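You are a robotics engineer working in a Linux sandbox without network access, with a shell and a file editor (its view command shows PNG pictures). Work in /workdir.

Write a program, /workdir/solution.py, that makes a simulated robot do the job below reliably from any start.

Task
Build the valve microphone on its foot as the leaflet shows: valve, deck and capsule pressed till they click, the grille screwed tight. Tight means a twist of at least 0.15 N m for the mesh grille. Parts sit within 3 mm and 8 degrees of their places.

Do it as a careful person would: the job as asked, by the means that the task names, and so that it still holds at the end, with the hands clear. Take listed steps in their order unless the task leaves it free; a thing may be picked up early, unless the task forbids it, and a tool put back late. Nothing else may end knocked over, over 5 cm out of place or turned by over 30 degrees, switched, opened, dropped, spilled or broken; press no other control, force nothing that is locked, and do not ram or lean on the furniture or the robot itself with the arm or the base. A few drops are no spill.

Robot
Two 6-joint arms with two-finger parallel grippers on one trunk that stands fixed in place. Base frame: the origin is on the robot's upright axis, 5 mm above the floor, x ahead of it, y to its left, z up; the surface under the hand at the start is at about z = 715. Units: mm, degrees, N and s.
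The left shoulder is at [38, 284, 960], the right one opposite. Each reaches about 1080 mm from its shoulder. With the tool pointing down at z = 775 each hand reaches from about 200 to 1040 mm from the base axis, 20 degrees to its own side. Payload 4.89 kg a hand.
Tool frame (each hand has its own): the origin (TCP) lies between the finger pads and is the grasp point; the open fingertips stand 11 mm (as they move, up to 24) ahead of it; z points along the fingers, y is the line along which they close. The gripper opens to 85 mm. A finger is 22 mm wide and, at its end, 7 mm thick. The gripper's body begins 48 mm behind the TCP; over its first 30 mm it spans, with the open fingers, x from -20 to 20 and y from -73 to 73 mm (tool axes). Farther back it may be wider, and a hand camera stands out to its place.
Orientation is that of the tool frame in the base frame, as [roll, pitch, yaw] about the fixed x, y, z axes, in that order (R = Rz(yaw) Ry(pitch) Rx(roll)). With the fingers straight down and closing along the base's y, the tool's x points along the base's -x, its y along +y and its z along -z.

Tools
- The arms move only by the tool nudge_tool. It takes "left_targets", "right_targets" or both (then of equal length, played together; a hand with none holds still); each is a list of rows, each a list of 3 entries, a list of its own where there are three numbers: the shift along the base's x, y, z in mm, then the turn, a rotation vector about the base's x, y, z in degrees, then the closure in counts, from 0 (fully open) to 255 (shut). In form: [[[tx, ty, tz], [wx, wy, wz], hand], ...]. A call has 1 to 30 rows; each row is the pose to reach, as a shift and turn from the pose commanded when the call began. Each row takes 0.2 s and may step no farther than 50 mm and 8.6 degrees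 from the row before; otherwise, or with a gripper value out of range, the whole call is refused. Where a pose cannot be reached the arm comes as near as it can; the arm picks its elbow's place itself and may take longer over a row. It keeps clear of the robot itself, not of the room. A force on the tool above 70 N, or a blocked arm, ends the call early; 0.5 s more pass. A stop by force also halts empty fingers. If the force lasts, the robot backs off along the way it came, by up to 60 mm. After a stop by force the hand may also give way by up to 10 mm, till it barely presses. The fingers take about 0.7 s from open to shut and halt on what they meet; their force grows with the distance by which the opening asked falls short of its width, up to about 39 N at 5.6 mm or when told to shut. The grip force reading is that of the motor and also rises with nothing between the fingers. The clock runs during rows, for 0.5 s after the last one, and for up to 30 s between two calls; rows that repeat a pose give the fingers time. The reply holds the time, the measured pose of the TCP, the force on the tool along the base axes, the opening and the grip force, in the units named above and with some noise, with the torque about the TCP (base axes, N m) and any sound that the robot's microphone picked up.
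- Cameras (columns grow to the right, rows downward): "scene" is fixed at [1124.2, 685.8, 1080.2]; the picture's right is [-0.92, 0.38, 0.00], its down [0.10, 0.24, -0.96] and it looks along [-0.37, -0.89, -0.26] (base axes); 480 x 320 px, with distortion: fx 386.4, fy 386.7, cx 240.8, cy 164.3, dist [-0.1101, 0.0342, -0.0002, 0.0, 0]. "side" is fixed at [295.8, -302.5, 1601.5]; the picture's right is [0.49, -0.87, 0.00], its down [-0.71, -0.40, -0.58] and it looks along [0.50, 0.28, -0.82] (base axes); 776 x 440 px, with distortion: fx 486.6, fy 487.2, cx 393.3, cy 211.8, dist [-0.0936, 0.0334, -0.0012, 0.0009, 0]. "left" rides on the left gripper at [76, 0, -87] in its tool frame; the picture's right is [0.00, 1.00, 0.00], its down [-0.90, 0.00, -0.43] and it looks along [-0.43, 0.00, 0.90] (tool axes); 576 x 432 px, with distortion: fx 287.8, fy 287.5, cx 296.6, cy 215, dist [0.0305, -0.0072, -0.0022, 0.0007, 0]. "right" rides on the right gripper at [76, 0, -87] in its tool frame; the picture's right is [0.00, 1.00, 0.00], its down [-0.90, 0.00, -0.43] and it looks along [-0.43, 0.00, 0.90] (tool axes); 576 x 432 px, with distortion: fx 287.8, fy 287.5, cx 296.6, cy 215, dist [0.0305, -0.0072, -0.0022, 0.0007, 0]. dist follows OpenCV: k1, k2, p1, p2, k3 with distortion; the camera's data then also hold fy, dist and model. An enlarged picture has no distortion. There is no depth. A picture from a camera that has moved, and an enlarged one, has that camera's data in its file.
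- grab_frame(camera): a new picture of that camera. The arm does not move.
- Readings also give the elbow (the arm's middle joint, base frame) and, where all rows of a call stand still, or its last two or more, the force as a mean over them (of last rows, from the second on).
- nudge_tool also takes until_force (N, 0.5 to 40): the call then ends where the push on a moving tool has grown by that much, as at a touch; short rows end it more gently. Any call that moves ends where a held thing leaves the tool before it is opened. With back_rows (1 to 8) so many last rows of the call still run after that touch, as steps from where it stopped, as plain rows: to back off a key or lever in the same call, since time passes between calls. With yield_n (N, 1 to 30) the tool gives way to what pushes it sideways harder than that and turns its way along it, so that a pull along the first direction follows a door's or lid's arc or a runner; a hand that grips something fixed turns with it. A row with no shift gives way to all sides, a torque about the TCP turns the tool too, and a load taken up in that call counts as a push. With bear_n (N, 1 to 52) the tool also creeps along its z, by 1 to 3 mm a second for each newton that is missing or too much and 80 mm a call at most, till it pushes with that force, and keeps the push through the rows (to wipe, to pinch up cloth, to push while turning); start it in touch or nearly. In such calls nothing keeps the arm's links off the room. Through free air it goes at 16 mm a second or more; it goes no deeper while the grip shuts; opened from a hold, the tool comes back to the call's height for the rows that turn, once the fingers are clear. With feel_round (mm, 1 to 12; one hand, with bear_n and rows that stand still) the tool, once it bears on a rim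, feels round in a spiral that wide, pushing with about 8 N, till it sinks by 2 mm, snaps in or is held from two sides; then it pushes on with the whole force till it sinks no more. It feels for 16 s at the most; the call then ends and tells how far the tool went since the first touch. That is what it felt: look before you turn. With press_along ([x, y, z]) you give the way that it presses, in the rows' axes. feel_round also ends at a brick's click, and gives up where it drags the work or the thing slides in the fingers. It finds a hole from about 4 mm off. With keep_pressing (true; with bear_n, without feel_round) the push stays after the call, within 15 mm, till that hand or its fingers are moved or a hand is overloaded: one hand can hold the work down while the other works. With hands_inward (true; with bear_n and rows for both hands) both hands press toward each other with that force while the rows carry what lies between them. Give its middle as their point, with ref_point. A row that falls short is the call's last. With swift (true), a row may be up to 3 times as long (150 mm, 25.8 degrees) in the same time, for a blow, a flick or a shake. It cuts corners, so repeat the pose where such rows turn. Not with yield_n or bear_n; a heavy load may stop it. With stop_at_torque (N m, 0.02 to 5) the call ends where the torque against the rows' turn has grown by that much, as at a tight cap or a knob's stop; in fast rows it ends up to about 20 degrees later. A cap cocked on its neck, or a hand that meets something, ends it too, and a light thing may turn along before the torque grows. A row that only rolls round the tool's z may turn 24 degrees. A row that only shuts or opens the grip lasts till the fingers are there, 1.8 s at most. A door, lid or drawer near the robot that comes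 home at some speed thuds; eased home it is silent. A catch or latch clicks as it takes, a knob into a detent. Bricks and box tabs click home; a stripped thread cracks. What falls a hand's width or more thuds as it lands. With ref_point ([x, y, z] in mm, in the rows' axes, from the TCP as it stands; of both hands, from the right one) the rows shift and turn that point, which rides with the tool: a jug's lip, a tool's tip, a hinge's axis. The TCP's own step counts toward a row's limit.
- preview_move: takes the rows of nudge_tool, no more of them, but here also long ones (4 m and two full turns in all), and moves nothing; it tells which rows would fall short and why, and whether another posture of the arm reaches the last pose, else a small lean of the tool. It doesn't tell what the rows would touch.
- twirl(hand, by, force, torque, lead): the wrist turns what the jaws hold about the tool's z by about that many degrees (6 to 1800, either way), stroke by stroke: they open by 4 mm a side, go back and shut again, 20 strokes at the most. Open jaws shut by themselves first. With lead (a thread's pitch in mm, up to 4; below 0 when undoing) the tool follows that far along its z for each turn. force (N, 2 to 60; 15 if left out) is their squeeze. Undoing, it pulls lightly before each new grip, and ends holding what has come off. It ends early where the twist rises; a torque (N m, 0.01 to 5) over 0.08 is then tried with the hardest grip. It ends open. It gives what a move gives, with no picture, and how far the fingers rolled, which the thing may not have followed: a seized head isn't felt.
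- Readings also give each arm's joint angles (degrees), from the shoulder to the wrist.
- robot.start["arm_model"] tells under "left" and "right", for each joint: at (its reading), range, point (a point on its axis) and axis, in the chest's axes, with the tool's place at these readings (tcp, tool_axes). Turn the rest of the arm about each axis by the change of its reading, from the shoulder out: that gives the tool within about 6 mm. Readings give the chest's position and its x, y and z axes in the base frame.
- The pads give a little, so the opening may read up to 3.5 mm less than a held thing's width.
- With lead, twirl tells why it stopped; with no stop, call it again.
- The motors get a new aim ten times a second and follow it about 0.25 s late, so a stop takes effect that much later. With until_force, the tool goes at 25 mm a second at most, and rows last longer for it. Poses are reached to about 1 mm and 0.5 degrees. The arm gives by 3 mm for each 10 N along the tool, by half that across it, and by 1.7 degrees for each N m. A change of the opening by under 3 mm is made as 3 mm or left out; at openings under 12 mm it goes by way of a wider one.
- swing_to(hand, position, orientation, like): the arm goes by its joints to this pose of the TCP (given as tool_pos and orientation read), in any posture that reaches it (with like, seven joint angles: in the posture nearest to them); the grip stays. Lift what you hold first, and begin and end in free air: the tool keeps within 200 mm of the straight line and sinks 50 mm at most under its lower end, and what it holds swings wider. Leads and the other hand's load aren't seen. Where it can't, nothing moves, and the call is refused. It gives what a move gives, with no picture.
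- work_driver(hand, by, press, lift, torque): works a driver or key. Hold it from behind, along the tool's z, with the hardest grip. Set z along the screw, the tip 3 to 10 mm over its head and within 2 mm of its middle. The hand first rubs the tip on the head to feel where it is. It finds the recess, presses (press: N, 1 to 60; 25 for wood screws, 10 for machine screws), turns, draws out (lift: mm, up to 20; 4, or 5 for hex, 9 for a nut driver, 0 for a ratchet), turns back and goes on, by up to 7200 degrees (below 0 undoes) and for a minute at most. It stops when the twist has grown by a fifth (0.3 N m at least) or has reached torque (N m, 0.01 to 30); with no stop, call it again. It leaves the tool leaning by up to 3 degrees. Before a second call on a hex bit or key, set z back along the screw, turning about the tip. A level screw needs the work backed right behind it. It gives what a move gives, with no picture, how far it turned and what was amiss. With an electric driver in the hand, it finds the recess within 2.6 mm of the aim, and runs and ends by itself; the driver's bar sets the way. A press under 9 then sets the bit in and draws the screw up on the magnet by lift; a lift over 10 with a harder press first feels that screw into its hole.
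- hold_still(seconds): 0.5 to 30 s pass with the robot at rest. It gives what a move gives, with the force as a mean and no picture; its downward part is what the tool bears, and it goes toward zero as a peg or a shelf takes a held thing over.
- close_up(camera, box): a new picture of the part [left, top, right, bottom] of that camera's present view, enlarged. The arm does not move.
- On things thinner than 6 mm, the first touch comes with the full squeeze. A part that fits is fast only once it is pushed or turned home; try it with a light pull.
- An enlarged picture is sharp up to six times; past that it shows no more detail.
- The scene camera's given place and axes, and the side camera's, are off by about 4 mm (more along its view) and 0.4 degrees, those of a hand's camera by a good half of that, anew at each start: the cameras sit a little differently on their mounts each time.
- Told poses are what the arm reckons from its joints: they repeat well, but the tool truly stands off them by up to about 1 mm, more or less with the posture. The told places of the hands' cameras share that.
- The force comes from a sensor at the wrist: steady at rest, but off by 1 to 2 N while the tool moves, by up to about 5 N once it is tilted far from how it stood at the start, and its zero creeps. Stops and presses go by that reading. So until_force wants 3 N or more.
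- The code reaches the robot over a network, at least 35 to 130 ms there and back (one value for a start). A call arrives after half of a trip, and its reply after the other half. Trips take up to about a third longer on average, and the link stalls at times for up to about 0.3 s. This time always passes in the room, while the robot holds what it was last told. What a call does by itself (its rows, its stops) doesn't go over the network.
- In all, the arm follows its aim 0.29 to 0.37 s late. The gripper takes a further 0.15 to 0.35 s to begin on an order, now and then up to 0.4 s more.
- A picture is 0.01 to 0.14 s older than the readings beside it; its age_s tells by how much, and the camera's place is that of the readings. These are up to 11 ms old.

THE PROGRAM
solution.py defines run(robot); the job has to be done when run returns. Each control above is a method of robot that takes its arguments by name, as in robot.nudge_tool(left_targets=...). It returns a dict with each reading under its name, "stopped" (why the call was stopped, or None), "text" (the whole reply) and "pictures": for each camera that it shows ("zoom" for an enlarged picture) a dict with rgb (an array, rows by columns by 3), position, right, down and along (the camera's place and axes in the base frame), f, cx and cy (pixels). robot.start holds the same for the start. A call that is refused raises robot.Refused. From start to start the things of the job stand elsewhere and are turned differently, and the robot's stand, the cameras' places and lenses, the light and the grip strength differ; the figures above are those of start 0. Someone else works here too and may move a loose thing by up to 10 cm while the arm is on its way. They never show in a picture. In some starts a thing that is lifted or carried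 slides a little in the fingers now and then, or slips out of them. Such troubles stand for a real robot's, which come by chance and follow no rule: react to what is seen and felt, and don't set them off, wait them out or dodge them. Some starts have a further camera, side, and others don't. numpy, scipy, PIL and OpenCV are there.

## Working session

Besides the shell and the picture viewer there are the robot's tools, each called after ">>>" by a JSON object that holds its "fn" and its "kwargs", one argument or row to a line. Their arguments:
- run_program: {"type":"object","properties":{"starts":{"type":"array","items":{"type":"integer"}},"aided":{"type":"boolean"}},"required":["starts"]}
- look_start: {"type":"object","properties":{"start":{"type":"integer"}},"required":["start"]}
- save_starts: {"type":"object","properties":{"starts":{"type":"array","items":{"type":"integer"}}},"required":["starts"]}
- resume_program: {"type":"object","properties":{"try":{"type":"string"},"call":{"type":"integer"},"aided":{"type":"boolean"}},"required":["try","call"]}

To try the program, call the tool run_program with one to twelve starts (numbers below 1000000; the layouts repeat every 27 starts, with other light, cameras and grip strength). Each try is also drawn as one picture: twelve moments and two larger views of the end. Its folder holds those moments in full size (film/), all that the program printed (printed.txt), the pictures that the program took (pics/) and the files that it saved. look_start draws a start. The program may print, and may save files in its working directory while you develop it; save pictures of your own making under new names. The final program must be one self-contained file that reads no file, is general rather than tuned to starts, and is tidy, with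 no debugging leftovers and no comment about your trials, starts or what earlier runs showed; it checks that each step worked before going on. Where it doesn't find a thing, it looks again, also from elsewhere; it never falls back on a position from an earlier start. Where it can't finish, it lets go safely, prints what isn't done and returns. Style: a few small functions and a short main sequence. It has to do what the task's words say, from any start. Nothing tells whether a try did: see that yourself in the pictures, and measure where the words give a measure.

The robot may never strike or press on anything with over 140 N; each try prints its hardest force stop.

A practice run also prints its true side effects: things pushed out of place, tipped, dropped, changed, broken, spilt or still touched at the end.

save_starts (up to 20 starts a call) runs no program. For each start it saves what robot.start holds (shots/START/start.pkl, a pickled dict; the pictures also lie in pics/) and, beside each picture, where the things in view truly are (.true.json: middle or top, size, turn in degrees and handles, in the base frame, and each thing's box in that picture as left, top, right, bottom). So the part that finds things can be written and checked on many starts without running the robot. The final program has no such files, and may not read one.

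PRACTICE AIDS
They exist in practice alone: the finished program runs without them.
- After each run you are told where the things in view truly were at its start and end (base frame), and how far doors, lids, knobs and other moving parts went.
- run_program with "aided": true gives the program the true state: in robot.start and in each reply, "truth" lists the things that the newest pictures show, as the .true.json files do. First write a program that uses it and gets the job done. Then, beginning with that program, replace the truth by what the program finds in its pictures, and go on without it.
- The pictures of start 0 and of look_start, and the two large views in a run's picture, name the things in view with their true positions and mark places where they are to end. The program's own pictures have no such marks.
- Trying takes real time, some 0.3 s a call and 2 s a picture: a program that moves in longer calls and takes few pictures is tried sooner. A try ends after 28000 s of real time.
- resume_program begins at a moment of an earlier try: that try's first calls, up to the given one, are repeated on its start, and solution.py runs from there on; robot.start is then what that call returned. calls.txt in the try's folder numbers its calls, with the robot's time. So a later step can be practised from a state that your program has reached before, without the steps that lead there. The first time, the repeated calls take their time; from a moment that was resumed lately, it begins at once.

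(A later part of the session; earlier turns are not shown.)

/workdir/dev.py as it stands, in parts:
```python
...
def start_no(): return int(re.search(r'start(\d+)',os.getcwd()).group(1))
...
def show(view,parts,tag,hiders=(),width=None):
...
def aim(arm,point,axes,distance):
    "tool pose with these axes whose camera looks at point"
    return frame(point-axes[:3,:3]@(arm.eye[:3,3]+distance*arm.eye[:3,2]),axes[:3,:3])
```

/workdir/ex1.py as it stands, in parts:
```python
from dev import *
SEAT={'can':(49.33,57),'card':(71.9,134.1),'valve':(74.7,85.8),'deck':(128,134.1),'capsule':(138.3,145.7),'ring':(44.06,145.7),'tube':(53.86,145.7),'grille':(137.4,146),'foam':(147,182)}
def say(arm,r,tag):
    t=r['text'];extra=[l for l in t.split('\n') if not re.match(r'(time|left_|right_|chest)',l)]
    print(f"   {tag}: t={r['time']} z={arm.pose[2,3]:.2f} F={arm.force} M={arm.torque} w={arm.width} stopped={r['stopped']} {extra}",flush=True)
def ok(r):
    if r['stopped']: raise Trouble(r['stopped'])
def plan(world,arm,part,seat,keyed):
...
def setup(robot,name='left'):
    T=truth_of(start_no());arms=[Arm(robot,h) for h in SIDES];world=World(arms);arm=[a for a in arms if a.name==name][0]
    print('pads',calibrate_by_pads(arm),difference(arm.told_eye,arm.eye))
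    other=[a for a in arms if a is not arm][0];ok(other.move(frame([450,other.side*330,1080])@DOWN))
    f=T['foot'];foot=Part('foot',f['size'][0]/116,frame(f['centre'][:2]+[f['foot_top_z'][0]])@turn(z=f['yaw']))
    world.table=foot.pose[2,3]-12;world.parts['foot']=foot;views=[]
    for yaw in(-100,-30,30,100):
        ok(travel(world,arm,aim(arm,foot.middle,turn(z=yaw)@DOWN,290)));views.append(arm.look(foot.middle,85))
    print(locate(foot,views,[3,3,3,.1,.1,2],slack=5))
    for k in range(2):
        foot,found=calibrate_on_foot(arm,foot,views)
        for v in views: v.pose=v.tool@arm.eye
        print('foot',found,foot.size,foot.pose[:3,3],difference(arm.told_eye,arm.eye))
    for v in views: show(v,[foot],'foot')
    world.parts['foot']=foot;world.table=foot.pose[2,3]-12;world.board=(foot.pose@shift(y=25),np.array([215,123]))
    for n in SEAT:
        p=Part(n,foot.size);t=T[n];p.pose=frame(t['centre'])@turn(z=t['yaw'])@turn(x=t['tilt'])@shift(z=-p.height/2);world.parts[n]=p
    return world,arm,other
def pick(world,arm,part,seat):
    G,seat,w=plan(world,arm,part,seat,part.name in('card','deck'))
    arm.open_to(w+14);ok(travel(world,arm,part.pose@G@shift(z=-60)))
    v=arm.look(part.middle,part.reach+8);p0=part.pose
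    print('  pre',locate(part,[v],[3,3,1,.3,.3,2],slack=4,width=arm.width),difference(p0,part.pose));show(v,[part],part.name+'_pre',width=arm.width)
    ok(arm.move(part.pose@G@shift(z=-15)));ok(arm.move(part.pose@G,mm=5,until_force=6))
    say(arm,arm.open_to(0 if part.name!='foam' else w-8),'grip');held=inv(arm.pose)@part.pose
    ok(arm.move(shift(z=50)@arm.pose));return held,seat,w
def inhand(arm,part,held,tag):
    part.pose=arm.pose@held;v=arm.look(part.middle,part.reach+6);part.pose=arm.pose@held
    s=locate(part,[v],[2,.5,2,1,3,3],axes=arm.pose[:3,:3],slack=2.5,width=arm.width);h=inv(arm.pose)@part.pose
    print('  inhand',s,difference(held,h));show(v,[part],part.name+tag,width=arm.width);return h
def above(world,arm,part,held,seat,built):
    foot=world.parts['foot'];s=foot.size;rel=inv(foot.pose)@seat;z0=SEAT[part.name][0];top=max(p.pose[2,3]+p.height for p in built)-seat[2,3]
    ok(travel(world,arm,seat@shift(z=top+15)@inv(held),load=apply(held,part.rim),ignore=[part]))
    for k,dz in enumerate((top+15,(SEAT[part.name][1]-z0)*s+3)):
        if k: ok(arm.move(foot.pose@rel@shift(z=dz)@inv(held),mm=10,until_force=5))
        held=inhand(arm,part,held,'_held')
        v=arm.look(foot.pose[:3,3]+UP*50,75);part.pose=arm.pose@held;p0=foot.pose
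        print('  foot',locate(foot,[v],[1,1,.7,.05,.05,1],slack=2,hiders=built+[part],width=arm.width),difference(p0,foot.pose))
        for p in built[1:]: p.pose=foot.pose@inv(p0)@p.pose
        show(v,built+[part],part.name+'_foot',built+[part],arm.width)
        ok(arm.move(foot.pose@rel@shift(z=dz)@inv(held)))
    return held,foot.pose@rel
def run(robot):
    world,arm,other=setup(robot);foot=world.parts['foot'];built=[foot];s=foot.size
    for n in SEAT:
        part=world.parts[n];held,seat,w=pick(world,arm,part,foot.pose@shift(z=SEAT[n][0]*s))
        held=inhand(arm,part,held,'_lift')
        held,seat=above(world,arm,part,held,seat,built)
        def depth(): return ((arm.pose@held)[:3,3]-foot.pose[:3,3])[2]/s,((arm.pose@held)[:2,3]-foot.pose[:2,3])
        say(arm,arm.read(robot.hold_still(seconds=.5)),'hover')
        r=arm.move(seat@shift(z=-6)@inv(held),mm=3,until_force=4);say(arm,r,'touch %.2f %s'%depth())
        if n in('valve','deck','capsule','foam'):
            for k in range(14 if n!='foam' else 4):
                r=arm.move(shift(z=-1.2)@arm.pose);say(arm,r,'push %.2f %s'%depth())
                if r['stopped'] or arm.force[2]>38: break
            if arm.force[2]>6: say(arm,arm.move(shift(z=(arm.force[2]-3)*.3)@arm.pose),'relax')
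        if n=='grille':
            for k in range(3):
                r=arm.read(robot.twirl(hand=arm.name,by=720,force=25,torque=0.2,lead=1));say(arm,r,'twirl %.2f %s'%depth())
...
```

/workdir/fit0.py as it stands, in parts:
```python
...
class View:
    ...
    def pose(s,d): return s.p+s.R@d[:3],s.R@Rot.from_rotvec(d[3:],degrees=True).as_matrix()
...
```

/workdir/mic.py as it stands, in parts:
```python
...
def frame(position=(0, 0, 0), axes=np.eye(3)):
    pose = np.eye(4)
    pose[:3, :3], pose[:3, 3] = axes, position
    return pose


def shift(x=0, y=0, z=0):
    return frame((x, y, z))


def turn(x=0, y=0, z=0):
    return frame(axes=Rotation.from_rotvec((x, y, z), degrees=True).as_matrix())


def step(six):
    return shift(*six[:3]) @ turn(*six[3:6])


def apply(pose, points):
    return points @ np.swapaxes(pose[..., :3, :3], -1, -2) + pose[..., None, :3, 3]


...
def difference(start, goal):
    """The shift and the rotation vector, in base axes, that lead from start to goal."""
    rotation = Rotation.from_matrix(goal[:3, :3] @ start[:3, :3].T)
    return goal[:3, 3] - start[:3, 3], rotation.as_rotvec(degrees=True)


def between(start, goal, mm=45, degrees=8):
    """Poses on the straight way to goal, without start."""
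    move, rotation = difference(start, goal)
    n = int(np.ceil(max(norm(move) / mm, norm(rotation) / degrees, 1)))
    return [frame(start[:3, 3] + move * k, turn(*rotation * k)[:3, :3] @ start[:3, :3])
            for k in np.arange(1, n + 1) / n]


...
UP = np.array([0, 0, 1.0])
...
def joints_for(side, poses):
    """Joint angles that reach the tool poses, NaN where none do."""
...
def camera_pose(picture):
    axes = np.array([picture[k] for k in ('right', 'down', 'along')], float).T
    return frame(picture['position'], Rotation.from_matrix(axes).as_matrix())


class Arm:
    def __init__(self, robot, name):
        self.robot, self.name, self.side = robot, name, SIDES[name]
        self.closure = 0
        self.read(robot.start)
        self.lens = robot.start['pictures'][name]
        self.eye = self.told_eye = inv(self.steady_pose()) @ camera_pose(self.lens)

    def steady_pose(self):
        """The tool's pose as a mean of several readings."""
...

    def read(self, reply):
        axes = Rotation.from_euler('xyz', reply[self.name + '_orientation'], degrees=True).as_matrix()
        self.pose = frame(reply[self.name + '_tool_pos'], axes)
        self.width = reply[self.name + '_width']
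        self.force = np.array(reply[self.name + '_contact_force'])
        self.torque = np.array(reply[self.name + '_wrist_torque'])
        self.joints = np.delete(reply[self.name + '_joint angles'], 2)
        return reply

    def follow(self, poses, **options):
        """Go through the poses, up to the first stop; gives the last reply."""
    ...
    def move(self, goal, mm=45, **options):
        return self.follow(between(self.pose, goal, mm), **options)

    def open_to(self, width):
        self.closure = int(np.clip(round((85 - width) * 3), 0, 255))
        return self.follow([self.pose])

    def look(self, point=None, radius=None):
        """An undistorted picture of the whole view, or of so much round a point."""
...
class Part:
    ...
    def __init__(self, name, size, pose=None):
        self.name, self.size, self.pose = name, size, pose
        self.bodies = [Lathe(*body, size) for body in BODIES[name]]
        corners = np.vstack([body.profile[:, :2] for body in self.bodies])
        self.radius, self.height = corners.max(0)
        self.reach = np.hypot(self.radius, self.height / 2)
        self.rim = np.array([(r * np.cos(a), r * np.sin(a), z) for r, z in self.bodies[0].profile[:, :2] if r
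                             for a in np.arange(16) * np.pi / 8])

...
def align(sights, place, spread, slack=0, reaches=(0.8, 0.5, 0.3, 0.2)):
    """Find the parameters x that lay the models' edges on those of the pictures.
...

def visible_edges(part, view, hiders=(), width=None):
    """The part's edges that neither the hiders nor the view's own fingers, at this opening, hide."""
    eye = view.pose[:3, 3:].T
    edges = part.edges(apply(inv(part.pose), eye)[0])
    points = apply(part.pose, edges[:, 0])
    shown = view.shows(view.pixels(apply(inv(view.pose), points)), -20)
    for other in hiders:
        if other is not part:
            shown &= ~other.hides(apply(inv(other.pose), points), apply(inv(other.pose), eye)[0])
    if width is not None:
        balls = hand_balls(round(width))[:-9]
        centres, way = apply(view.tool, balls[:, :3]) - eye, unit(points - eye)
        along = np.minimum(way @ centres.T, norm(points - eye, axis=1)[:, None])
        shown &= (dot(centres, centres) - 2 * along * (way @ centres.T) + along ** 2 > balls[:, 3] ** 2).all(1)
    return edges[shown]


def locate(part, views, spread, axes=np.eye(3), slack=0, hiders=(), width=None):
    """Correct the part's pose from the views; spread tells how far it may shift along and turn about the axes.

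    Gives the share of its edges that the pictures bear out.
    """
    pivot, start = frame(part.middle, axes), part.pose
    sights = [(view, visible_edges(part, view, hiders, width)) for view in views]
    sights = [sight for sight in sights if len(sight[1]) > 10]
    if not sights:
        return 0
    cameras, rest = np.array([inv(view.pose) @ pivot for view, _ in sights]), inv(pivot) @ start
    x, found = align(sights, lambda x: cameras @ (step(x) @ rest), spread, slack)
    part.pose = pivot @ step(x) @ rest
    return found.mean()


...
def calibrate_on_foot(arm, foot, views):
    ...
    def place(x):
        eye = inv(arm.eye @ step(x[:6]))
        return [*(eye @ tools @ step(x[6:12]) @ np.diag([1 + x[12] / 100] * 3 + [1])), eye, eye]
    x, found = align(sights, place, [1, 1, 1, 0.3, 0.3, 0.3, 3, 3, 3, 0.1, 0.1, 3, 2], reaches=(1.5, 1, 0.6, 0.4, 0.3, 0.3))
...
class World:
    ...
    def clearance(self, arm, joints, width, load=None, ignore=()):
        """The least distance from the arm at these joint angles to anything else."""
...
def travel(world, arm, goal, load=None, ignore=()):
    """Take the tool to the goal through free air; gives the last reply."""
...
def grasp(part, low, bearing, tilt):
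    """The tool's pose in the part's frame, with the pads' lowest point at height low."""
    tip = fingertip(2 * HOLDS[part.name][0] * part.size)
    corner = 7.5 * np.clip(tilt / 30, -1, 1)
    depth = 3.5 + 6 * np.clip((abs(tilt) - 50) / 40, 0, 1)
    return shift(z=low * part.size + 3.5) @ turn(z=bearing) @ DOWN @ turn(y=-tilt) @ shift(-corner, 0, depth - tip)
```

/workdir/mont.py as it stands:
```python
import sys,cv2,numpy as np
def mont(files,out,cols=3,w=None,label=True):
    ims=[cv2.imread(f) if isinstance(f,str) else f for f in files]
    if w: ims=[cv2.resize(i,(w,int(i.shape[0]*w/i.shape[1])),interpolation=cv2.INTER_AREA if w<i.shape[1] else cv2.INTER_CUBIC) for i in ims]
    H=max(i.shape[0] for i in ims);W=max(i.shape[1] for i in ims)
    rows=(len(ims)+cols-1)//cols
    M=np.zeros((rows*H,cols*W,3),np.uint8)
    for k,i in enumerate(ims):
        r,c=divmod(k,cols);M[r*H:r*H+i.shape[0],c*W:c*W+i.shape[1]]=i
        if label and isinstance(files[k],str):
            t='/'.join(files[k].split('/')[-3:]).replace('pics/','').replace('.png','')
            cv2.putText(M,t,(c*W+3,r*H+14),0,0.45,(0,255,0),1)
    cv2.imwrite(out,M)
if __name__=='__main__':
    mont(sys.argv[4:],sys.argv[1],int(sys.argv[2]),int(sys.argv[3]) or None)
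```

>>> {"fn": "run_program", "kwargs": {
  "starts": [15]
}}

```text
start 15: the program ran to its end; ended at 89 s after 137 calls; force stops 0; side effects: none; picture: runs/011_start15/film.png
truly, at the start (base frame, mm): transformer can middle [958.0, 145.0, 733.0], turned -88.0 degrees; round circuit card middle [1062.0, 258.0, 729.0], turned -164.0 degrees; trim ring middle [630.0, 281.0, 716.0], turned -57.0 degrees; body tube middle [808.0, 107.0, 763.0], turned -23.0 degrees; foam windscreen middle [690.0, -8.0, 736.0], turned -140.0 degrees; miniature valve middle [913.0, 306.0, 744.0], turned -135.0 degrees; capsule deck middle [785.0, 369.0, 720.0], turned 124.0 degrees; microphone capsule middle [770.0, 296.0, 732.0], turned 34.0 degrees; mesh grille middle [610.0, 114.0, 736.0], turned 61.0 degrees; yellow duster middle [735.0, -125.0, 729.0], its own corners [[669.0, -191.0, 712.0], [733.0, -107.0, 712.0], [850.0, -105.0, 712.0], [723.0, -228.0, 712.0]], 30% lying open; coiled lead middle [832.0, -322.0, 1121.0], turned -45.0 degrees
truly, at the end (base frame, mm): transformer can middle [958.0, 145.0, 733.0], turned -88.0 degrees; round circuit card middle [1062.0, 258.0, 729.0], turned -164.0 degrees; trim ring middle [630.0, 281.0, 716.0], turned -57.0 degrees; body tube middle [808.0, 107.0, 763.0], turned -23.0 degrees; foam windscreen middle [690.0, -8.0, 736.0], turned -140.0 degrees; miniature valve middle [913.0, 306.0, 744.0], turned -135.0 degrees; capsule deck middle [785.0, 369.0, 720.0], turned 124.0 degrees; microphone capsule middle [770.0, 296.0, 732.0], turned 34.0 degrees; mesh grille middle [610.0, 114.0, 736.0], turned 61.0 degrees; microphone foot middle [836.0, 230.0, 787.0], turned -135.0 degrees; microphone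 job board middle [854.0, 212.0, 717.0], turned -135.0 degrees; capsule holder middle [986.0, 233.0, 728.0], turned -135.0 degrees; yellow duster middle [735.0, -125.0, 729.0], its own corners [[669.0, -191.0, 712.0], [733.0, -107.0, 712.0], [850.0, -105.0, 712.0], [723.0, -228.0, 712.0]], 30% lying open; microphone leaflet middle [1137.0, 39.0, 844.0], turned -134.0 degrees; coiled lead middle [832.0, -322.0, 1121.0], turned -45.0 degrees
.65 -0.06] pic_err=[0.97 0.43 0.04] rot=[-0.04 -0.18 -0.  ] 
z-1        t=53.0 cmd=[-0. -0. -9.] read_err=[ 1.09  0.45 -0.16] pic_err=[0.84 0.43 0.12] rot=[-0.04 -0.15 -0.01] 
z-1        t=54.0 cmd=[ -0.  -0. -10.] read_err=[ 0.99  0.55 -0.36] pic_err=[ 0.84  0.34 -0.08] rot=[-0.04 -0.16  0.  ] 
z-5slow    t=55.7 cmd=[ -0.  -0. -15.] read_err=[ 1.09  0.45 -0.36] pic_err=[0.56 0.41 0.02] rot=[-0.06 -0.17 -0.  ] 
z-5slow    t=57.5 cmd=[ -0.  -0. -20.] read_err=[1.19 0.25 0.54] pic_err=[0.75 0.32 0.72] rot=[-0.05 -0.16 -0.  ] 
z-5slow    t=59.2 cmd=[ -0.  -0. -25.] read_err=[1.09 0.35 0.24] pic_err=[0.74 0.54 0.72] rot=[-0.04 -0.16  0.01] 
z-5slow    t=60.9 cmd=[ -0.  -0. -30.] read_err=[1.19 0.45 0.04] pic_err=[0.76 0.34 0.14] rot=[-0.03 -0.17 -0.01] 
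hold       t=63.7 cmd=[ -0.  -0. -30.] read_err=[1.19 0.45 0.04] pic_err=[0.76 0.35 0.14] rot=[-0.03 -0.17 -0.01] 
hold       t=66.4 cmd=[ -0.  -0. -30.] read_err=[1.19 0.45 0.04] pic_err=[0.66 0.34 0.14] rot=[-0.03 -0.17 -0.01] 
hold       t=69.2 cmd=[ -0.  -0. -30.] read_err=[1.19 0.45 0.04] pic_err=[0.77 0.35 0.14] rot=[-0.03 -0.17 -0.01] 
z+10       t=70.1 cmd=[ -0.  -0. -20.] read_err=[1.29 0.25 0.14] pic_err=[0.81 0.23 0.56] rot=[-0.05 -0.21  0.  ] 
z+10       t=71.0 cmd=[ -0.  -0. -10.] read_err=[1.19 0.35 0.44] pic_err=[0.91 0.34 0.66] rot=[-0.04 -0.2  -0.  ] 
z+10       t=72.0 cmd=[-0. -0.  0.] read_err=[0.79 0.35 0.04] pic_err=[0.65 0.3  0.5 ] rot=[-0.06 -0.16 -0.01] 
z-10 uf    t=73.6 cmd=[ -0.  -0. -10.] read_err=[0.99 0.45 0.34] pic_err=[0.46 0.44 0.73] rot=[-0.04 -0.17 -0.  ] 
z-10 uf    t=75.1 cmd=[ -0.  -0. -20.] read_err=[ 1.29  0.35 -0.26] pic_err=[0.66 0.34 0.24] rot=[-0.04 -0.18  0.01] 
z-10 uf    t=76.7 cmd=[ -0.  -0. -30.] read_err=[0.89 0.15 0.14] pic_err=[0.54 0.35 0.33] rot=[-0.03 -0.16  0.  ] 
kick       t=77.7 cmd=[  5.  -5. -25.] read_err=[ 0.69  0.65 -0.46] pic_err=[ 0.15  0.16 -0.16] rot=[-0.03 -0.16 -0.  ] 
dither     t=80.8 cmd=[  5.  -5. -25.] read_err=[ 0.69  0.55 -0.06] pic_err=[0.16 0.13 0.13] rot=[-0.05 -0.17 -0.  ] 
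kick       t=81.8 cmd=[  0.   0. -30.] read_err=[ 0.69 -0.05  0.34] pic_err=[ 0.56 -0.01  0.41] rot=[-0.07 -0.17 -0.01] 
dither     t=84.9 cmd=[  0.   0. -30.] read_err=[1.29 0.95 0.54] pic_err=[1.07 0.52 0.63] rot=[-0.05 -0.18 -0.01] 
kick       t=85.9 cmd=[  5.  -5. -25.] read_err=[0.89 0.15 0.04] pic_err=[0.38 0.06 0.36] rot=[-0.02 -0.19 -0.  ] 
dither     t=89.0 cmd=[  5.  -5. -25.] read_err=[1.29 0.85 0.24] pic_err=[1.06 0.73 0.43] rot=[-0.04 -0.17 -0.01]
```

```bash
cd /workdir && cat $(ls -d runs/*_start15 | tail -1)/printed.txt
```

```text
hold       t=9.3 cmd=[0. 0. 0.] read_err=[ 0.39  0.65 -0.06] pic_err=[0.09 0.6  0.23] rot=[-0.06 -0.18 -0.01] 
hold       t=11.1 cmd=[0. 0. 0.] read_err=[ 0.39  0.65 -0.16] pic_err=[0.08 0.6  0.23] rot=[-0.06 -0.18 -0.01] 
hold       t=12.8 cmd=[0. 0. 0.] read_err=[ 0.39  0.65 -0.06] pic_err=[0.08 0.6  0.23] rot=[-0.06 -0.18 -0.01] 
hold       t=14.5 cmd=[0. 0. 0.] read_err=[ 0.39  0.65 -0.16] pic_err=[0.08 0.6  0.23] rot=[-0.06 -0.18 -0.01] 
x+.3       t=15.5 cmd=[0.3 0.  0. ] read_err=[0.99 0.75 0.14] pic_err=[0.87 0.64 0.34] rot=[-0.05 -0.18  0.01] 
x+.3       t=16.4 cmd=[0.6 0.  0. ] read_err=[0.69 0.75 0.04] pic_err=[0.58 0.64 0.34] rot=[-0.05 -0.19  0.01] 
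x+.3       t=17.3 cmd=[0.9 0.  0. ] read_err=[0.39 0.75 0.14] pic_err=[0.28 0.64 0.34] rot=[-0.05 -0.19  0.  ] 
x+.3       t=18.2 cmd=[1.2 0.  0. ] read_err=[0.89 0.85 0.04] pic_err=[0.67 0.84 0.34] rot=[-0.04 -0.17 -0.01] 
x+.3       t=19.2 cmd=[1.5 0.  0. ] read_err=[ 0.49  0.85 -0.06] pic_err=[0.37 0.84 0.24] rot=[-0.04 -0.18 -0.01] 
x+.3       t=20.1 cmd=[1.8 0.  0. ] read_err=[ 0.29  0.85 -0.06] pic_err=[0.07 0.84 0.24] rot=[-0.04 -0.18 -0.01] 
x+.3       t=21.1 cmd=[2.1 0.  0. ] read_err=[1.19 0.05 0.04] pic_err=[ 0.99 -0.28  0.54] rot=[-0.05 -0.19 -0.  ] 
x+.3       t=22.0 cmd=[2.4 0.  0. ] read_err=[ 0.79 -0.05 -0.06] pic_err=[ 0.6  -0.39  0.44] rot=[-0.06 -0.2  -0.  ] 
x-.3       t=22.9 cmd=[2.1 0.  0. ] read_err=[ 1.09 -0.05 -0.06] pic_err=[ 0.89 -0.39  0.44] rot=[-0.06 -0.19 -0.  ] 
x-.3       t=23.9 cmd=[1.8 0.  0. ] read_err=[0.49 0.65 0.04] pic_err=[-0.11  0.53  0.15] rot=[-0.05 -0.19 -0.  ] 
x-.3       t=24.8 cmd=[1.5 0.  0. ] read_err=[0.89 0.75 0.14] pic_err=[0.29 0.54 0.25] rot=[-0.04 -0.19  0.  ] 
x-.3       t=25.8 cmd=[1.2 0.  0. ] read_err=[1.19 0.75 0.14] pic_err=[0.59 0.54 0.25] rot=[-0.04 -0.19  0.01] 
x-.3       t=26.7 cmd=[0.9 0.  0. ] read_err=[1.49 0.75 0.14] pic_err=[0.89 0.54 0.25] rot=[-0.04 -0.19  0.01] 
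x-.3       t=27.6 cmd=[0.6 0.  0. ] read_err=[ 0.59  0.75 -0.16] pic_err=[0.28 0.72 0.24] rot=[-0.05 -0.18 -0.01] 
x-.3       t=28.6 cmd=[0.3 0.  0. ] read_err=[ 0.89  0.75 -0.16] pic_err=[0.58 0.72 0.23] rot=[-0.05 -0.18 -0.01] 
x-.3       t=29.5 cmd=[-0.  0.  0.] read_err=[ 1.19  0.75 -0.16] pic_err=[0.88 0.72 0.23] rot=[-0.05 -0.18 -0.01] 
y+.3       t=30.5 cmd=[-0.   0.3  0. ] read_err=[ 1.19  0.45 -0.16] pic_err=[0.88 0.42 0.23] rot=[-0.05 -0.18 -0.01] 
y+.3       t=31.4 cmd=[-0.   0.6  0. ] read_err=[ 1.19  0.15 -0.16] pic_err=[0.88 0.12 0.23] rot=[-0.05 -0.18 -0.01] 
y+.3       t=32.4 cmd=[-0.   0.9  0. ] read_err=[ 1.19 -0.15 -0.16] pic_err=[ 0.88 -0.18  0.23] rot=[-0.05 -0.18 -0.01] 
y+.3       t=33.3 cmd=[-0.   1.2  0. ] read_err=[1.09 0.45 0.04] pic_err=[0.88 0.41 0.33] rot=[-0.06 -0.18 -0.01] 
y+.3       t=34.3 cmd=[-0.   1.5  0. ] read_err=[1.09 0.15 0.04] pic_err=[0.78 0.11 0.33] rot=[-0.05 -0.18 -0.01] 
y+.3       t=35.2 cmd=[-0.   1.8  0. ] read_err=[ 1.09 -0.15  0.04] pic_err=[ 0.78 -0.19  0.33] rot=[-0.05 -0.18 -0.01] 
y+.3       t=36.1 cmd=[-0.   2.1  0. ] read_err=[1.09 0.55 0.14] pic_err=[0.76 0.53 0.13] rot=[-0.04 -0.17 -0.  ] 
y+.3       t=37.1 cmd=[-0.   2.4  0. ] read_err=[1.09 0.25 0.14] pic_err=[0.76 0.14 0.13] rot=[-0.04 -0.17 -0.01] 
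y-.3       t=38.0 cmd=[-0.   2.1  0. ] read_err=[1.09 0.55 0.14] pic_err=[0.76 0.44 0.13] rot=[-0.04 -0.17 -0.01] 
y-.3       t=39.0 cmd=[-0.   1.8  0. ] read_err=[1.09 0.85 0.14] pic_err=[0.76 0.74 0.13] rot=[-0.04 -0.17 -0.01] 
y-.3       t=39.9 cmd=[-0.   1.5  0. ] read_err=[ 1.09  0.05 -0.06] pic_err=[0.87 0.23 0.33] rot=[-0.05 -0.18  0.01] 
y-.3       t=40.8 cmd=[-0.   1.2  0. ] read_err=[ 1.09  0.45 -0.06] pic_err=[0.86 0.53 0.33] rot=[-0.06 -0.18  0.01] 
y-.3       t=41.8 cmd=[-0.   0.9  0. ] read_err=[ 1.09  0.75 -0.06] pic_err=[0.86 0.83 0.33] rot=[-0.06 -0.18  0.01] 
y-.3       t=42.7 cmd=[-0.   0.6  0. ] read_err=[1.19 0.25 0.04] pic_err=[0.86 0.02 0.23] rot=[-0.04 -0.17 -0.01] 
y-.3       t=43.6 cmd=[-0.   0.3  0. ] read_err=[1.29 0.55 0.04] pic_err=[0.87 0.32 0.23] rot=[-0.05 -0.17 -0.01] 
y-.3       t=44.6 cmd=[-0. -0.  0.] read_err=[1.19 0.85 0.04] pic_err=[0.86 0.62 0.22] rot=[-0.05 -0.17 -0.01] 
z-1        t=45.5 cmd=[-0. -0. -1.] read_err=[1.29 0.65 0.04] pic_err=[0.76 0.74 0.13] rot=[-0.05 -0.18  0.01] 
z-1        t=46.5 cmd=[-0. -0. -2.] read_err=[1.19 0.45 0.14] pic_err=[0.95 0.65 0.13] rot=[-0.04 -0.17  0.01] 
z-1        t=47.4 cmd=[-0. -0. -3.] read_err=[1.09 0.45 0.04] pic_err=[0.86 0.55 0.24] rot=[-0.04 -0.18  0.01] 
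z-1        t=48.3 cmd=[-0. -0. -4.] read_err=[1.09 0.45 0.04] pic_err=[0.68 0.54 0.05] rot=[-0.04 -0.18 -0.  ] 
z-1        t=49.3 cmd=[-0. -0. -5.] read_err=[ 1.09  0.45 -0.06] pic_err=[0.73 0.34 0.32] rot=[-0.05 -0.16  0.01] 
z-1        t=50.2 cmd=[-0. -0. -6.] read_err=[0.99 0.65 0.14] pic_err=[0.86 0.53 0.13] rot=[-0.04 -0.17 -0.  ] 
z-1        t=51.1 cmd=[-0. -0. -7.] read_err=[ 0.99  0.45 -0.16] pic_err=[0.92 0.32 0.16] rot=[-0.05 -0.21 -0.01] 
z-1        t=52.1 cmd=[-0. -0. -8.] read_err=[ 0.99  0.65 -0.06] pic_err=[0.97 0.43 0.04] rot=[-0.04 -0.18 -0.  ] 
z-1        t=53.0 cmd=[-0. -0. -9.] read_err=[ 1.09  0.45 -0.16] pic_err=[0.84 0.43 0.12] rot=[-0.04 -0.15 -0.01] 
z-1        t=54.0 cmd=[ -0.  -0. -10.] read_err=[ 0.99  0.55 -0.36] pic_err=[ 0.84  0.34 -0.08] rot=[-0.04 -0.16  0.  ] 
z-5slow    t=55.7 cmd=[ -0.  -0. -15.] read_err=[ 1.09  0.45 -0.36] pic_err=[0.56 0.41 0.02] rot=[-0.06 -0.17 -0.  ] 
z-5slow    t=57.5 cmd=[ -0.  -0. -20.] read_err=[1.19 0.25 0.54] pic_err=[0.75 0.32 0.72] rot=[-0.05 -0.16 -0.  ] 
z-5slow    t=59.2 cmd=[ -0.  -0. -25.] read_err=[1.09 0.35 0.24] pic_err=[0.74 0.54 0.72] rot=[-0.04 -0.16  0.01] 
z-5slow    t=60.9 cmd=[ -0.  -0. -30.] read_err=[1.19 0.45 0.04] pic_err=[0.76 0.34 0.14] rot=[-0.03 -0.17 -0.01] 
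hold       t=63.7 cmd=[ -0.  -0. -30.] read_err=[1.19 0.45 0.04] pic_err=[0.76 0.35 0.14] rot=[-0.03 -0.17 -0.01] 
hold       t=66.4 cmd=[ -0.  -0. -30.] read_err=[1.19 0.45 0.04] pic_err=[0.66 0.34 0.14] rot=[-0.03 -0.17 -0.01] 
hold       t=69.2 cmd=[ -0.  -0. -30.] read_err=[1.19 0.45 0.04] pic_err=[0.77 0.35 0.14] rot=[-0.03 -0.17 -0.01] 
z+10       t=70.1 cmd=[ -0.  -0. -20.] read_err=[1.29 0.25 0.14] pic_err=[0.81 0.23 0.56] rot=[-0.05 -0.21  0.  ] 
z+10       t=71.0 cmd=[ -0.  -0. -10.] read_err=[1.19 0.35 0.44] pic_err=[0.91 0.34 0.66] rot=[-0.04 -0.2  -0.  ] 
z+10       t=72.0 cmd=[-0. -0.  0.] read_err=[0.79 0.35 0.04] pic_err=[0.65 0.3  0.5 ] rot=[-0.06 -0.16 -0.01] 
z-10 uf    t=73.6 cmd=[ -0.  -0. -10.] read_err=[0.99 0.45 0.34] pic_err=[0.46 0.44 0.73] rot=[-0.04 -0.17 -0.  ] 
z-10 uf    t=75.1 cmd=[ -0.  -0. -20.] read_err=[ 1.29  0.35 -0.26] pic_err=[0.66 0.34 0.24] rot=[-0.04 -0.18  0.01] 
z-10 uf    t=76.7 cmd=[ -0.  -0. -30.] read_err=[0.89 0.15 0.14] pic_err=[0.54 0.35 0.33] rot=[-0.03 -0.16  0.  ] 
kick       t=77.7 cmd=[  5.  -5. -25.] read_err=[ 0.69  0.65 -0.46] pic_err=[ 0.15  0.16 -0.16] rot=[-0.03 -0.16 -0.  ] 
dither     t=80.8 cmd=[  5.  -5. -25.] read_err=[ 0.69  0.55 -0.06] pic_err=[0.16 0.13 0.13] rot=[-0.05 -0.17 -0.  ] 
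kick       t=81.8 cmd=[  0.   0. -30.] read_err=[ 0.69 -0.05  0.34] pic_err=[ 0.56 -0.01  0.41] rot=[-0.07 -0.17 -0.01] 
dither     t=84.9 cmd=[  0.   0. -30.] read_err=[1.29 0.95 0.54] pic_err=[1.07 0.52 0.63] rot=[-0.05 -0.18 -0.01] 
kick       t=85.9 cmd=[  5.  -5. -25.] read_err=[0.89 0.15 0.04] pic_err=[0.38 0.06 0.36] rot=[-0.02 -0.19 -0.  ] 
dither     t=89.0 cmd=[  5.  -5. -25.] read_err=[1.29 0.85 0.24] pic_err=[1.06 0.73 0.43] rot=[-0.04 -0.17 -0.01] 
```

```bash
cd /workdir && python3 mont.py v/a.png 3 576 runs/010_start7/dbg/{018,023,025}*.jpg runs/010_start15/dbg/{018,023,025}*.jpg; grep -n "stopped" runs/010_start7/printed.txt | grep -v None | head -3 | cut -c1-900
```

```text
14:   touch 48.99 [0.07 0.21]: t=49.3 z=821.00 F=[ 0.  -0.2  0.1] M=[0.04 0.   0.01] w=21.1 stopped=stopped in row 6 (left hand): the force on the tool changed by as much as was asked; the commanded pose now lies on the row's line, as far along as the tool got ["left joints allow a turn about the tool's z of: [210.0, -130.0]", "stopped in row 6 (left hand): the force on the tool changed by as much as was asked; the commanded pose now lies on the row's line, as far along as the tool got"]
26:   touch 72.32 [0.58 0.2 ]: t=76.5 z=832.40 F=[ 0.2 -0.1  1.2] M=[0.01 0.06 0.02] w=24.1 stopped=stopped in row 25 (left hand): the force on the tool changed by as much as was asked; the commanded pose now lies on the row's line, as far along as the tool got ["left joints allow a turn about the tool's z of: [220.0, -120.0]", "stopped in row 25 (left hand): the force on the tool changed by as much as was asked; the commanded pose now lies on the row's line, as far along as the tool got"]
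38:   touch 83.08 [ 0.53 -0.02]: t=98.5 z=858.40 F=[0.3 0.4 0.3] M=[-0.05  0.05  0.  ] w=18.1 stopped=stopped in row 4 (left hand): the force on the tool changed by as much as was asked; the commanded pose now lies on the row's line, as far along as the tool got ["left joints allow a turn about the tool's z of: [220.0, -120.0]", "stopped in row 4 (left hand): the force on the tool changed by as much as was asked; the commanded pose now lies on the row's line, as far along as the tool got"]
```

View /workdir/v/a.png

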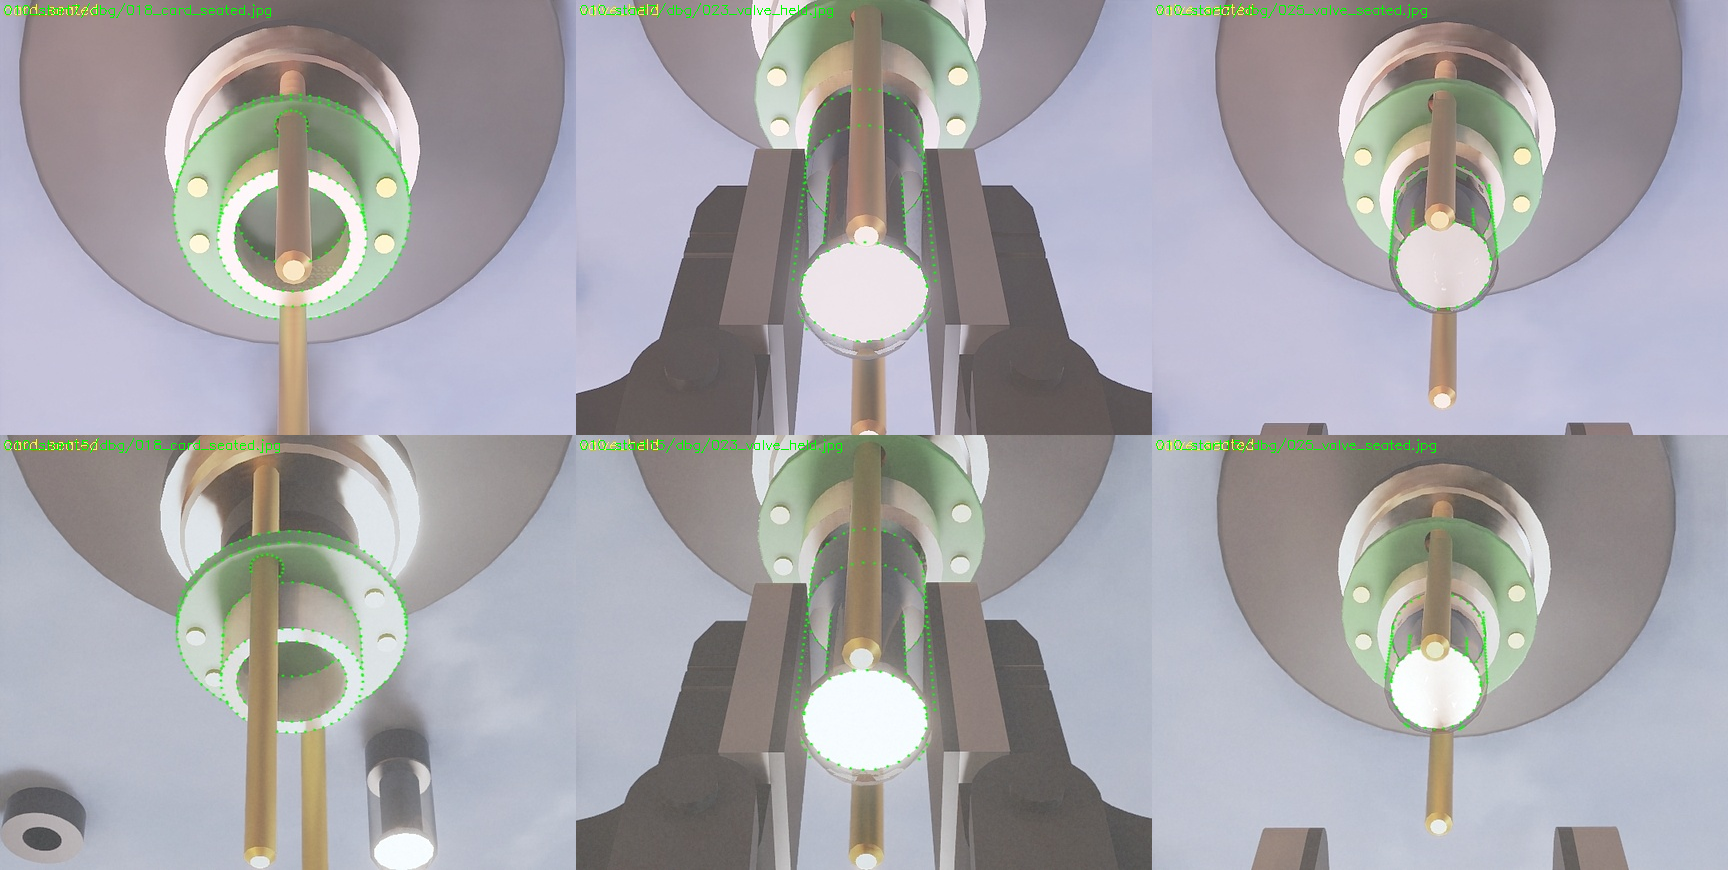

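```bash
cd /workdir
python3 - <<'E'
s=open('/workdir/src/p1_base.py').read()
a=s.index("        self.eye = self.told_eye = inv(self.steady_pose())");b=s.index("    def read(self")
s=s[:a]+"        self.eye = self.told_eye = inv(self.pose) @ camera_pose(self.lens)\n\n"+s[b:]
s=s.replace("""    def open_to(""","""    def ease(self, goal, **options):
        \"\"\"Come down on the goal in rows that are short enough to leave no lag, yet not skipped.\"\"\"
        poses = between(self.pose, shift(z=5) @ goal, 12) if self.pose[2, 3] > goal[2, 3] + 7 else []
        return self.follow(poses + [shift(z=2.4) @ goal, goal], **options)

    def open_to(""")
open('/workdir/src/p1_base.py','w').write(s)
s=open('/workdir/src/p2_shapes.py').read()
s=s.replace("""        self.name, self.size, self.pose = name, size, pose
""","""        self.name, self.size, self.pose, self.swell = name, size, pose, 0
""")
open('/workdir/src/p2_shapes.py','w').write(s)
s=open('/workdir/src/p3_fit.py').read()
s=s.replace("""    x, found = align(sights, lambda x: cameras @ (step(x) @ rest), spread, slack)
    part.pose = pivot @ step(x) @ rest
""","""    x, found = align(sights, lambda x: cameras @ (step(x) @ grown(part.swell + x[6]) @ rest), spread, slack)
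    part.pose, part.swell = pivot @ step(x) @ rest, part.swell + x[6]
""").replace("np.diag([1 + x[12] / 100] * 3 + [1])","grown(x[12])")
s=s.replace("""def visible_edges(""","""def grown(percent):
    return np.diag([1 + percent / 100] * 3 + [1])


def visible_edges(""")
open('/workdir/src/p3_fit.py','w').write(s)
E
python3 mk.py; cat >> dev.py <<'E'
class Count:
    "robot proxy that knows the time of the last reply"
    def __init__(s,r): s.r=r;s.start=r.start;s.Refused=r.Refused;s.n=0
    def __getattr__(s,k):
        f=getattr(s.r,k)
        def g(**a): s.n+=1;return f(**a)
        return g
def save(robot,world,tag,*more):
    r=robot.hold_still(seconds=.5)
    for a in world.arms: a.robot=None
    os.makedirs('/workdir/ck',exist_ok=True)
    pickle.dump((world,more),open(f'/workdir/ck/{start_no()}_{r["time"]}.pkl','wb'))
    for a in world.arms: a.robot=robot
    print('CHECKPOINT',tag,'call',robot.n,'t',r['time'],flush=True)
def load(robot):
    t=robot.start['time'];f=min(glob.glob(f'/workdir/ck/{start_no()}_*.pkl'),key=lambda f:abs(float(f[:-4].split('_')[-1])-t))
    print('loaded',f,t);world,more=pickle.load(open(f,'rb'))
    for a in world.arms: a.robot=robot;a.read(robot.start)
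    return world,more
E
python3 - <<'E'
s=open('/workdir/ex1.py').read()
s=s.replace("'deck':(128,134.1),'capsule':(138.3,145.7),'ring':(44.06,145.7),'tube':(53.86,145.7),'grille':(137.4,146)","'deck':(129.1,134.1),'capsule':(139.4,146.8),'ring':(44.06,146.8),'tube':(53.86,146.8),'grille':(137.4,147)")
s=s.replace("re.match(r'(time|left_|right_|chest)',l)]","re.match(r'(time|left|right|chest|stopped)',l)]").replace("stopped={r['stopped']}","{(r['stopped'] or '')[:75]}")
s=s.replace("[3,3,3,.1,.1,2]","[3,3,3,.1,.1,2,1e-3]")
a=s.index("def pick(")
s=s[:a]+'''def pick(world,arm,part,seat):
    G,seat,w=plan(world,arm,part,seat,part.name in('card','deck'));views=[];spin=3 if part.name=='card' else .01
    arm.open_to(w+14)
    ready=part.pose@G@shift(z=-60)
    for a in (100,-100,70,-70,40,-40):
        side=frame(part.middle)@turn(z=a)@frame(-part.middle)@ready
        if world.clearance(arm,joints_for(arm.side,side[None]),arm.width)[0]>8: break
    else: side=aim(arm,part.middle,ready@turn(x=25),200)
    for T in(side,ready):
        ok(travel(world,arm,shift(z=5)@T));arm.ease(T);views.append(arm.look(part.middle,part.reach+8))
    p0=part.pose
    print('  pre',a,locate(part,views,[3,3,3,.3,.3,spin,1],slack=4,width=arm.width),difference(p0,part.pose),part.swell)
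    for v in views: show(v,[part],part.name+'_pre',width=arm.width)
    ok(arm.move(part.pose@G@shift(z=-15)));ok(arm.move(part.pose@G,mm=2.5,until_force=6))
    arm.look();held=inv(arm.pose)@part.pose
    say(arm,arm.open_to(0 if part.name!='foam' else w-8),'grip')
    ok(arm.move(shift(z=50)@arm.pose));return held,seat,w
def inhand(arm,part,held,tag):
    part.pose=arm.pose@held;v=arm.look(part.middle,part.reach+6);part.pose=arm.pose@held
    y,z=arm.pose[:3,1],part.pose[:3,2];axes=np.c_[np.cross(y,z),y,z];spin=3 if part.name=='card' else .01
    s=locate(part,[v],[1,.5,.3,.2,1,spin,.3],axes=Rotation.from_matrix(axes).as_matrix(),slack=2.5,width=arm.width);h=inv(arm.pose)@part.pose
    print('  inhand',s,difference(held,h),part.swell);show(v,[part],part.name+tag,width=arm.width);return h
def above(world,arm,part,held,seat,built):
    foot=world.parts['foot'];s=foot.size;rel=inv(foot.pose)@seat;z0=SEAT[part.name][0];top=max(p.pose[2,3]+p.height for p in built)-seat[2,3]
    ok(travel(world,arm,seat@shift(z=top+20)@inv(held),load=apply(held,part.rim),ignore=[part]))
    for k,dz in enumerate((top+12,(SEAT[part.name][1]-z0)*s+6)):
        ok(arm.ease(foot.pose@rel@shift(z=dz)@inv(held),until_force=5))
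        held=inhand(arm,part,held,'_held')
        v=arm.look(foot.pose[:3,3]+UP*50,75);part.pose=arm.pose@held;p0=foot.pose
        print('  foot',locate(foot,[v],[1,1,.7,.05,.05,1,.1],slack=2,hiders=built+[part],width=arm.width),difference(p0,foot.pose))
        for p in built[1:]: p.pose=foot.pose@inv(p0)@p.pose
        show(v,built+[part],part.name+'_foot',built+[part],arm.width)
    return held,foot.pose@rel
def run(robot):
    robot=Count(robot)
    if robot.start['time']>1:
        world,(arm,other,built,*state)=load(robot)
    else:
        world,arm,other=setup(robot);built=[world.parts['foot']];state=None
    foot=built[0];s=foot.size
    for n in list(SEAT)[len(built)-1:]:
        part=world.parts[n]
        if state: held,seat,w=state;state=None
        else:
            held,seat,w=pick(world,arm,part,foot.pose@shift(z=SEAT[n][0]*s))
            held=inhand(arm,part,held,'_lift')
            held,seat=above(world,arm,part,held,seat,built)
            if n in('valve','deck','capsule','ring','tube','grille','foam'): save(robot,world,n,arm,other,built,held,seat,w)
        def depth(): return ((arm.pose@held)[:3,3]-foot.pose[:3,3])[2]/s,((arm.pose@held)[:2,3]-foot.pose[:2,3])
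        say(arm,arm.move(seat@shift(z=(SEAT[n][1]-SEAT[n][0])*s+3)@inv(held)),'hover')
        r=arm.move(seat@shift(z=-6)@inv(held),mm=2.5,until_force=4);say(arm,r,'touch %.2f %s'%depth())
        if n in('valve','deck','capsule'):
            for f in (8,16,24,32):
                r=arm.follow([arm.pose]*8,bear_n=f,press_along=[0,0,-1]);say(arm,r,'bear %.2f %s'%depth())
                if 'snap' in r['text'] or r['stopped']: break
        if n=='grille':
            save(robot,world,'twirl',arm,other,built,held,seat,w)
            for k in range(3):
                r=arm.read(robot.twirl(hand=arm.name,by=720,force=25,torque=0.2,lead=1));say(arm,r,'twirl %.2f %s'%depth())
                if 'twist' in r['text']: break
            arm.closure=int((85-arm.width)*3)
        part.pose=seat
        say(arm,arm.open_to(w+8),'open');ok(arm.move(arm.pose@shift(z=-50)));ok(arm.move(shift(z=40)@arm.pose));built.append(part)
        v=arm.look(part.middle,part.reach+15);p0=part.pose
        print('  seated',locate(part,[v],[.3,.3,4,.3,.3,.01,.3],slack=4,hiders=built,width=arm.width),(inv(foot.pose)@part.pose)[:3,3]/s);show(v,[part],n+'_seated',built,arm.width)
        part.pose=seat
'''
open('/workdir/ex1.py','w').write(s)
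E
sed -i 's/ex2/ex1/' solution.py
```

```text
578 lines
```

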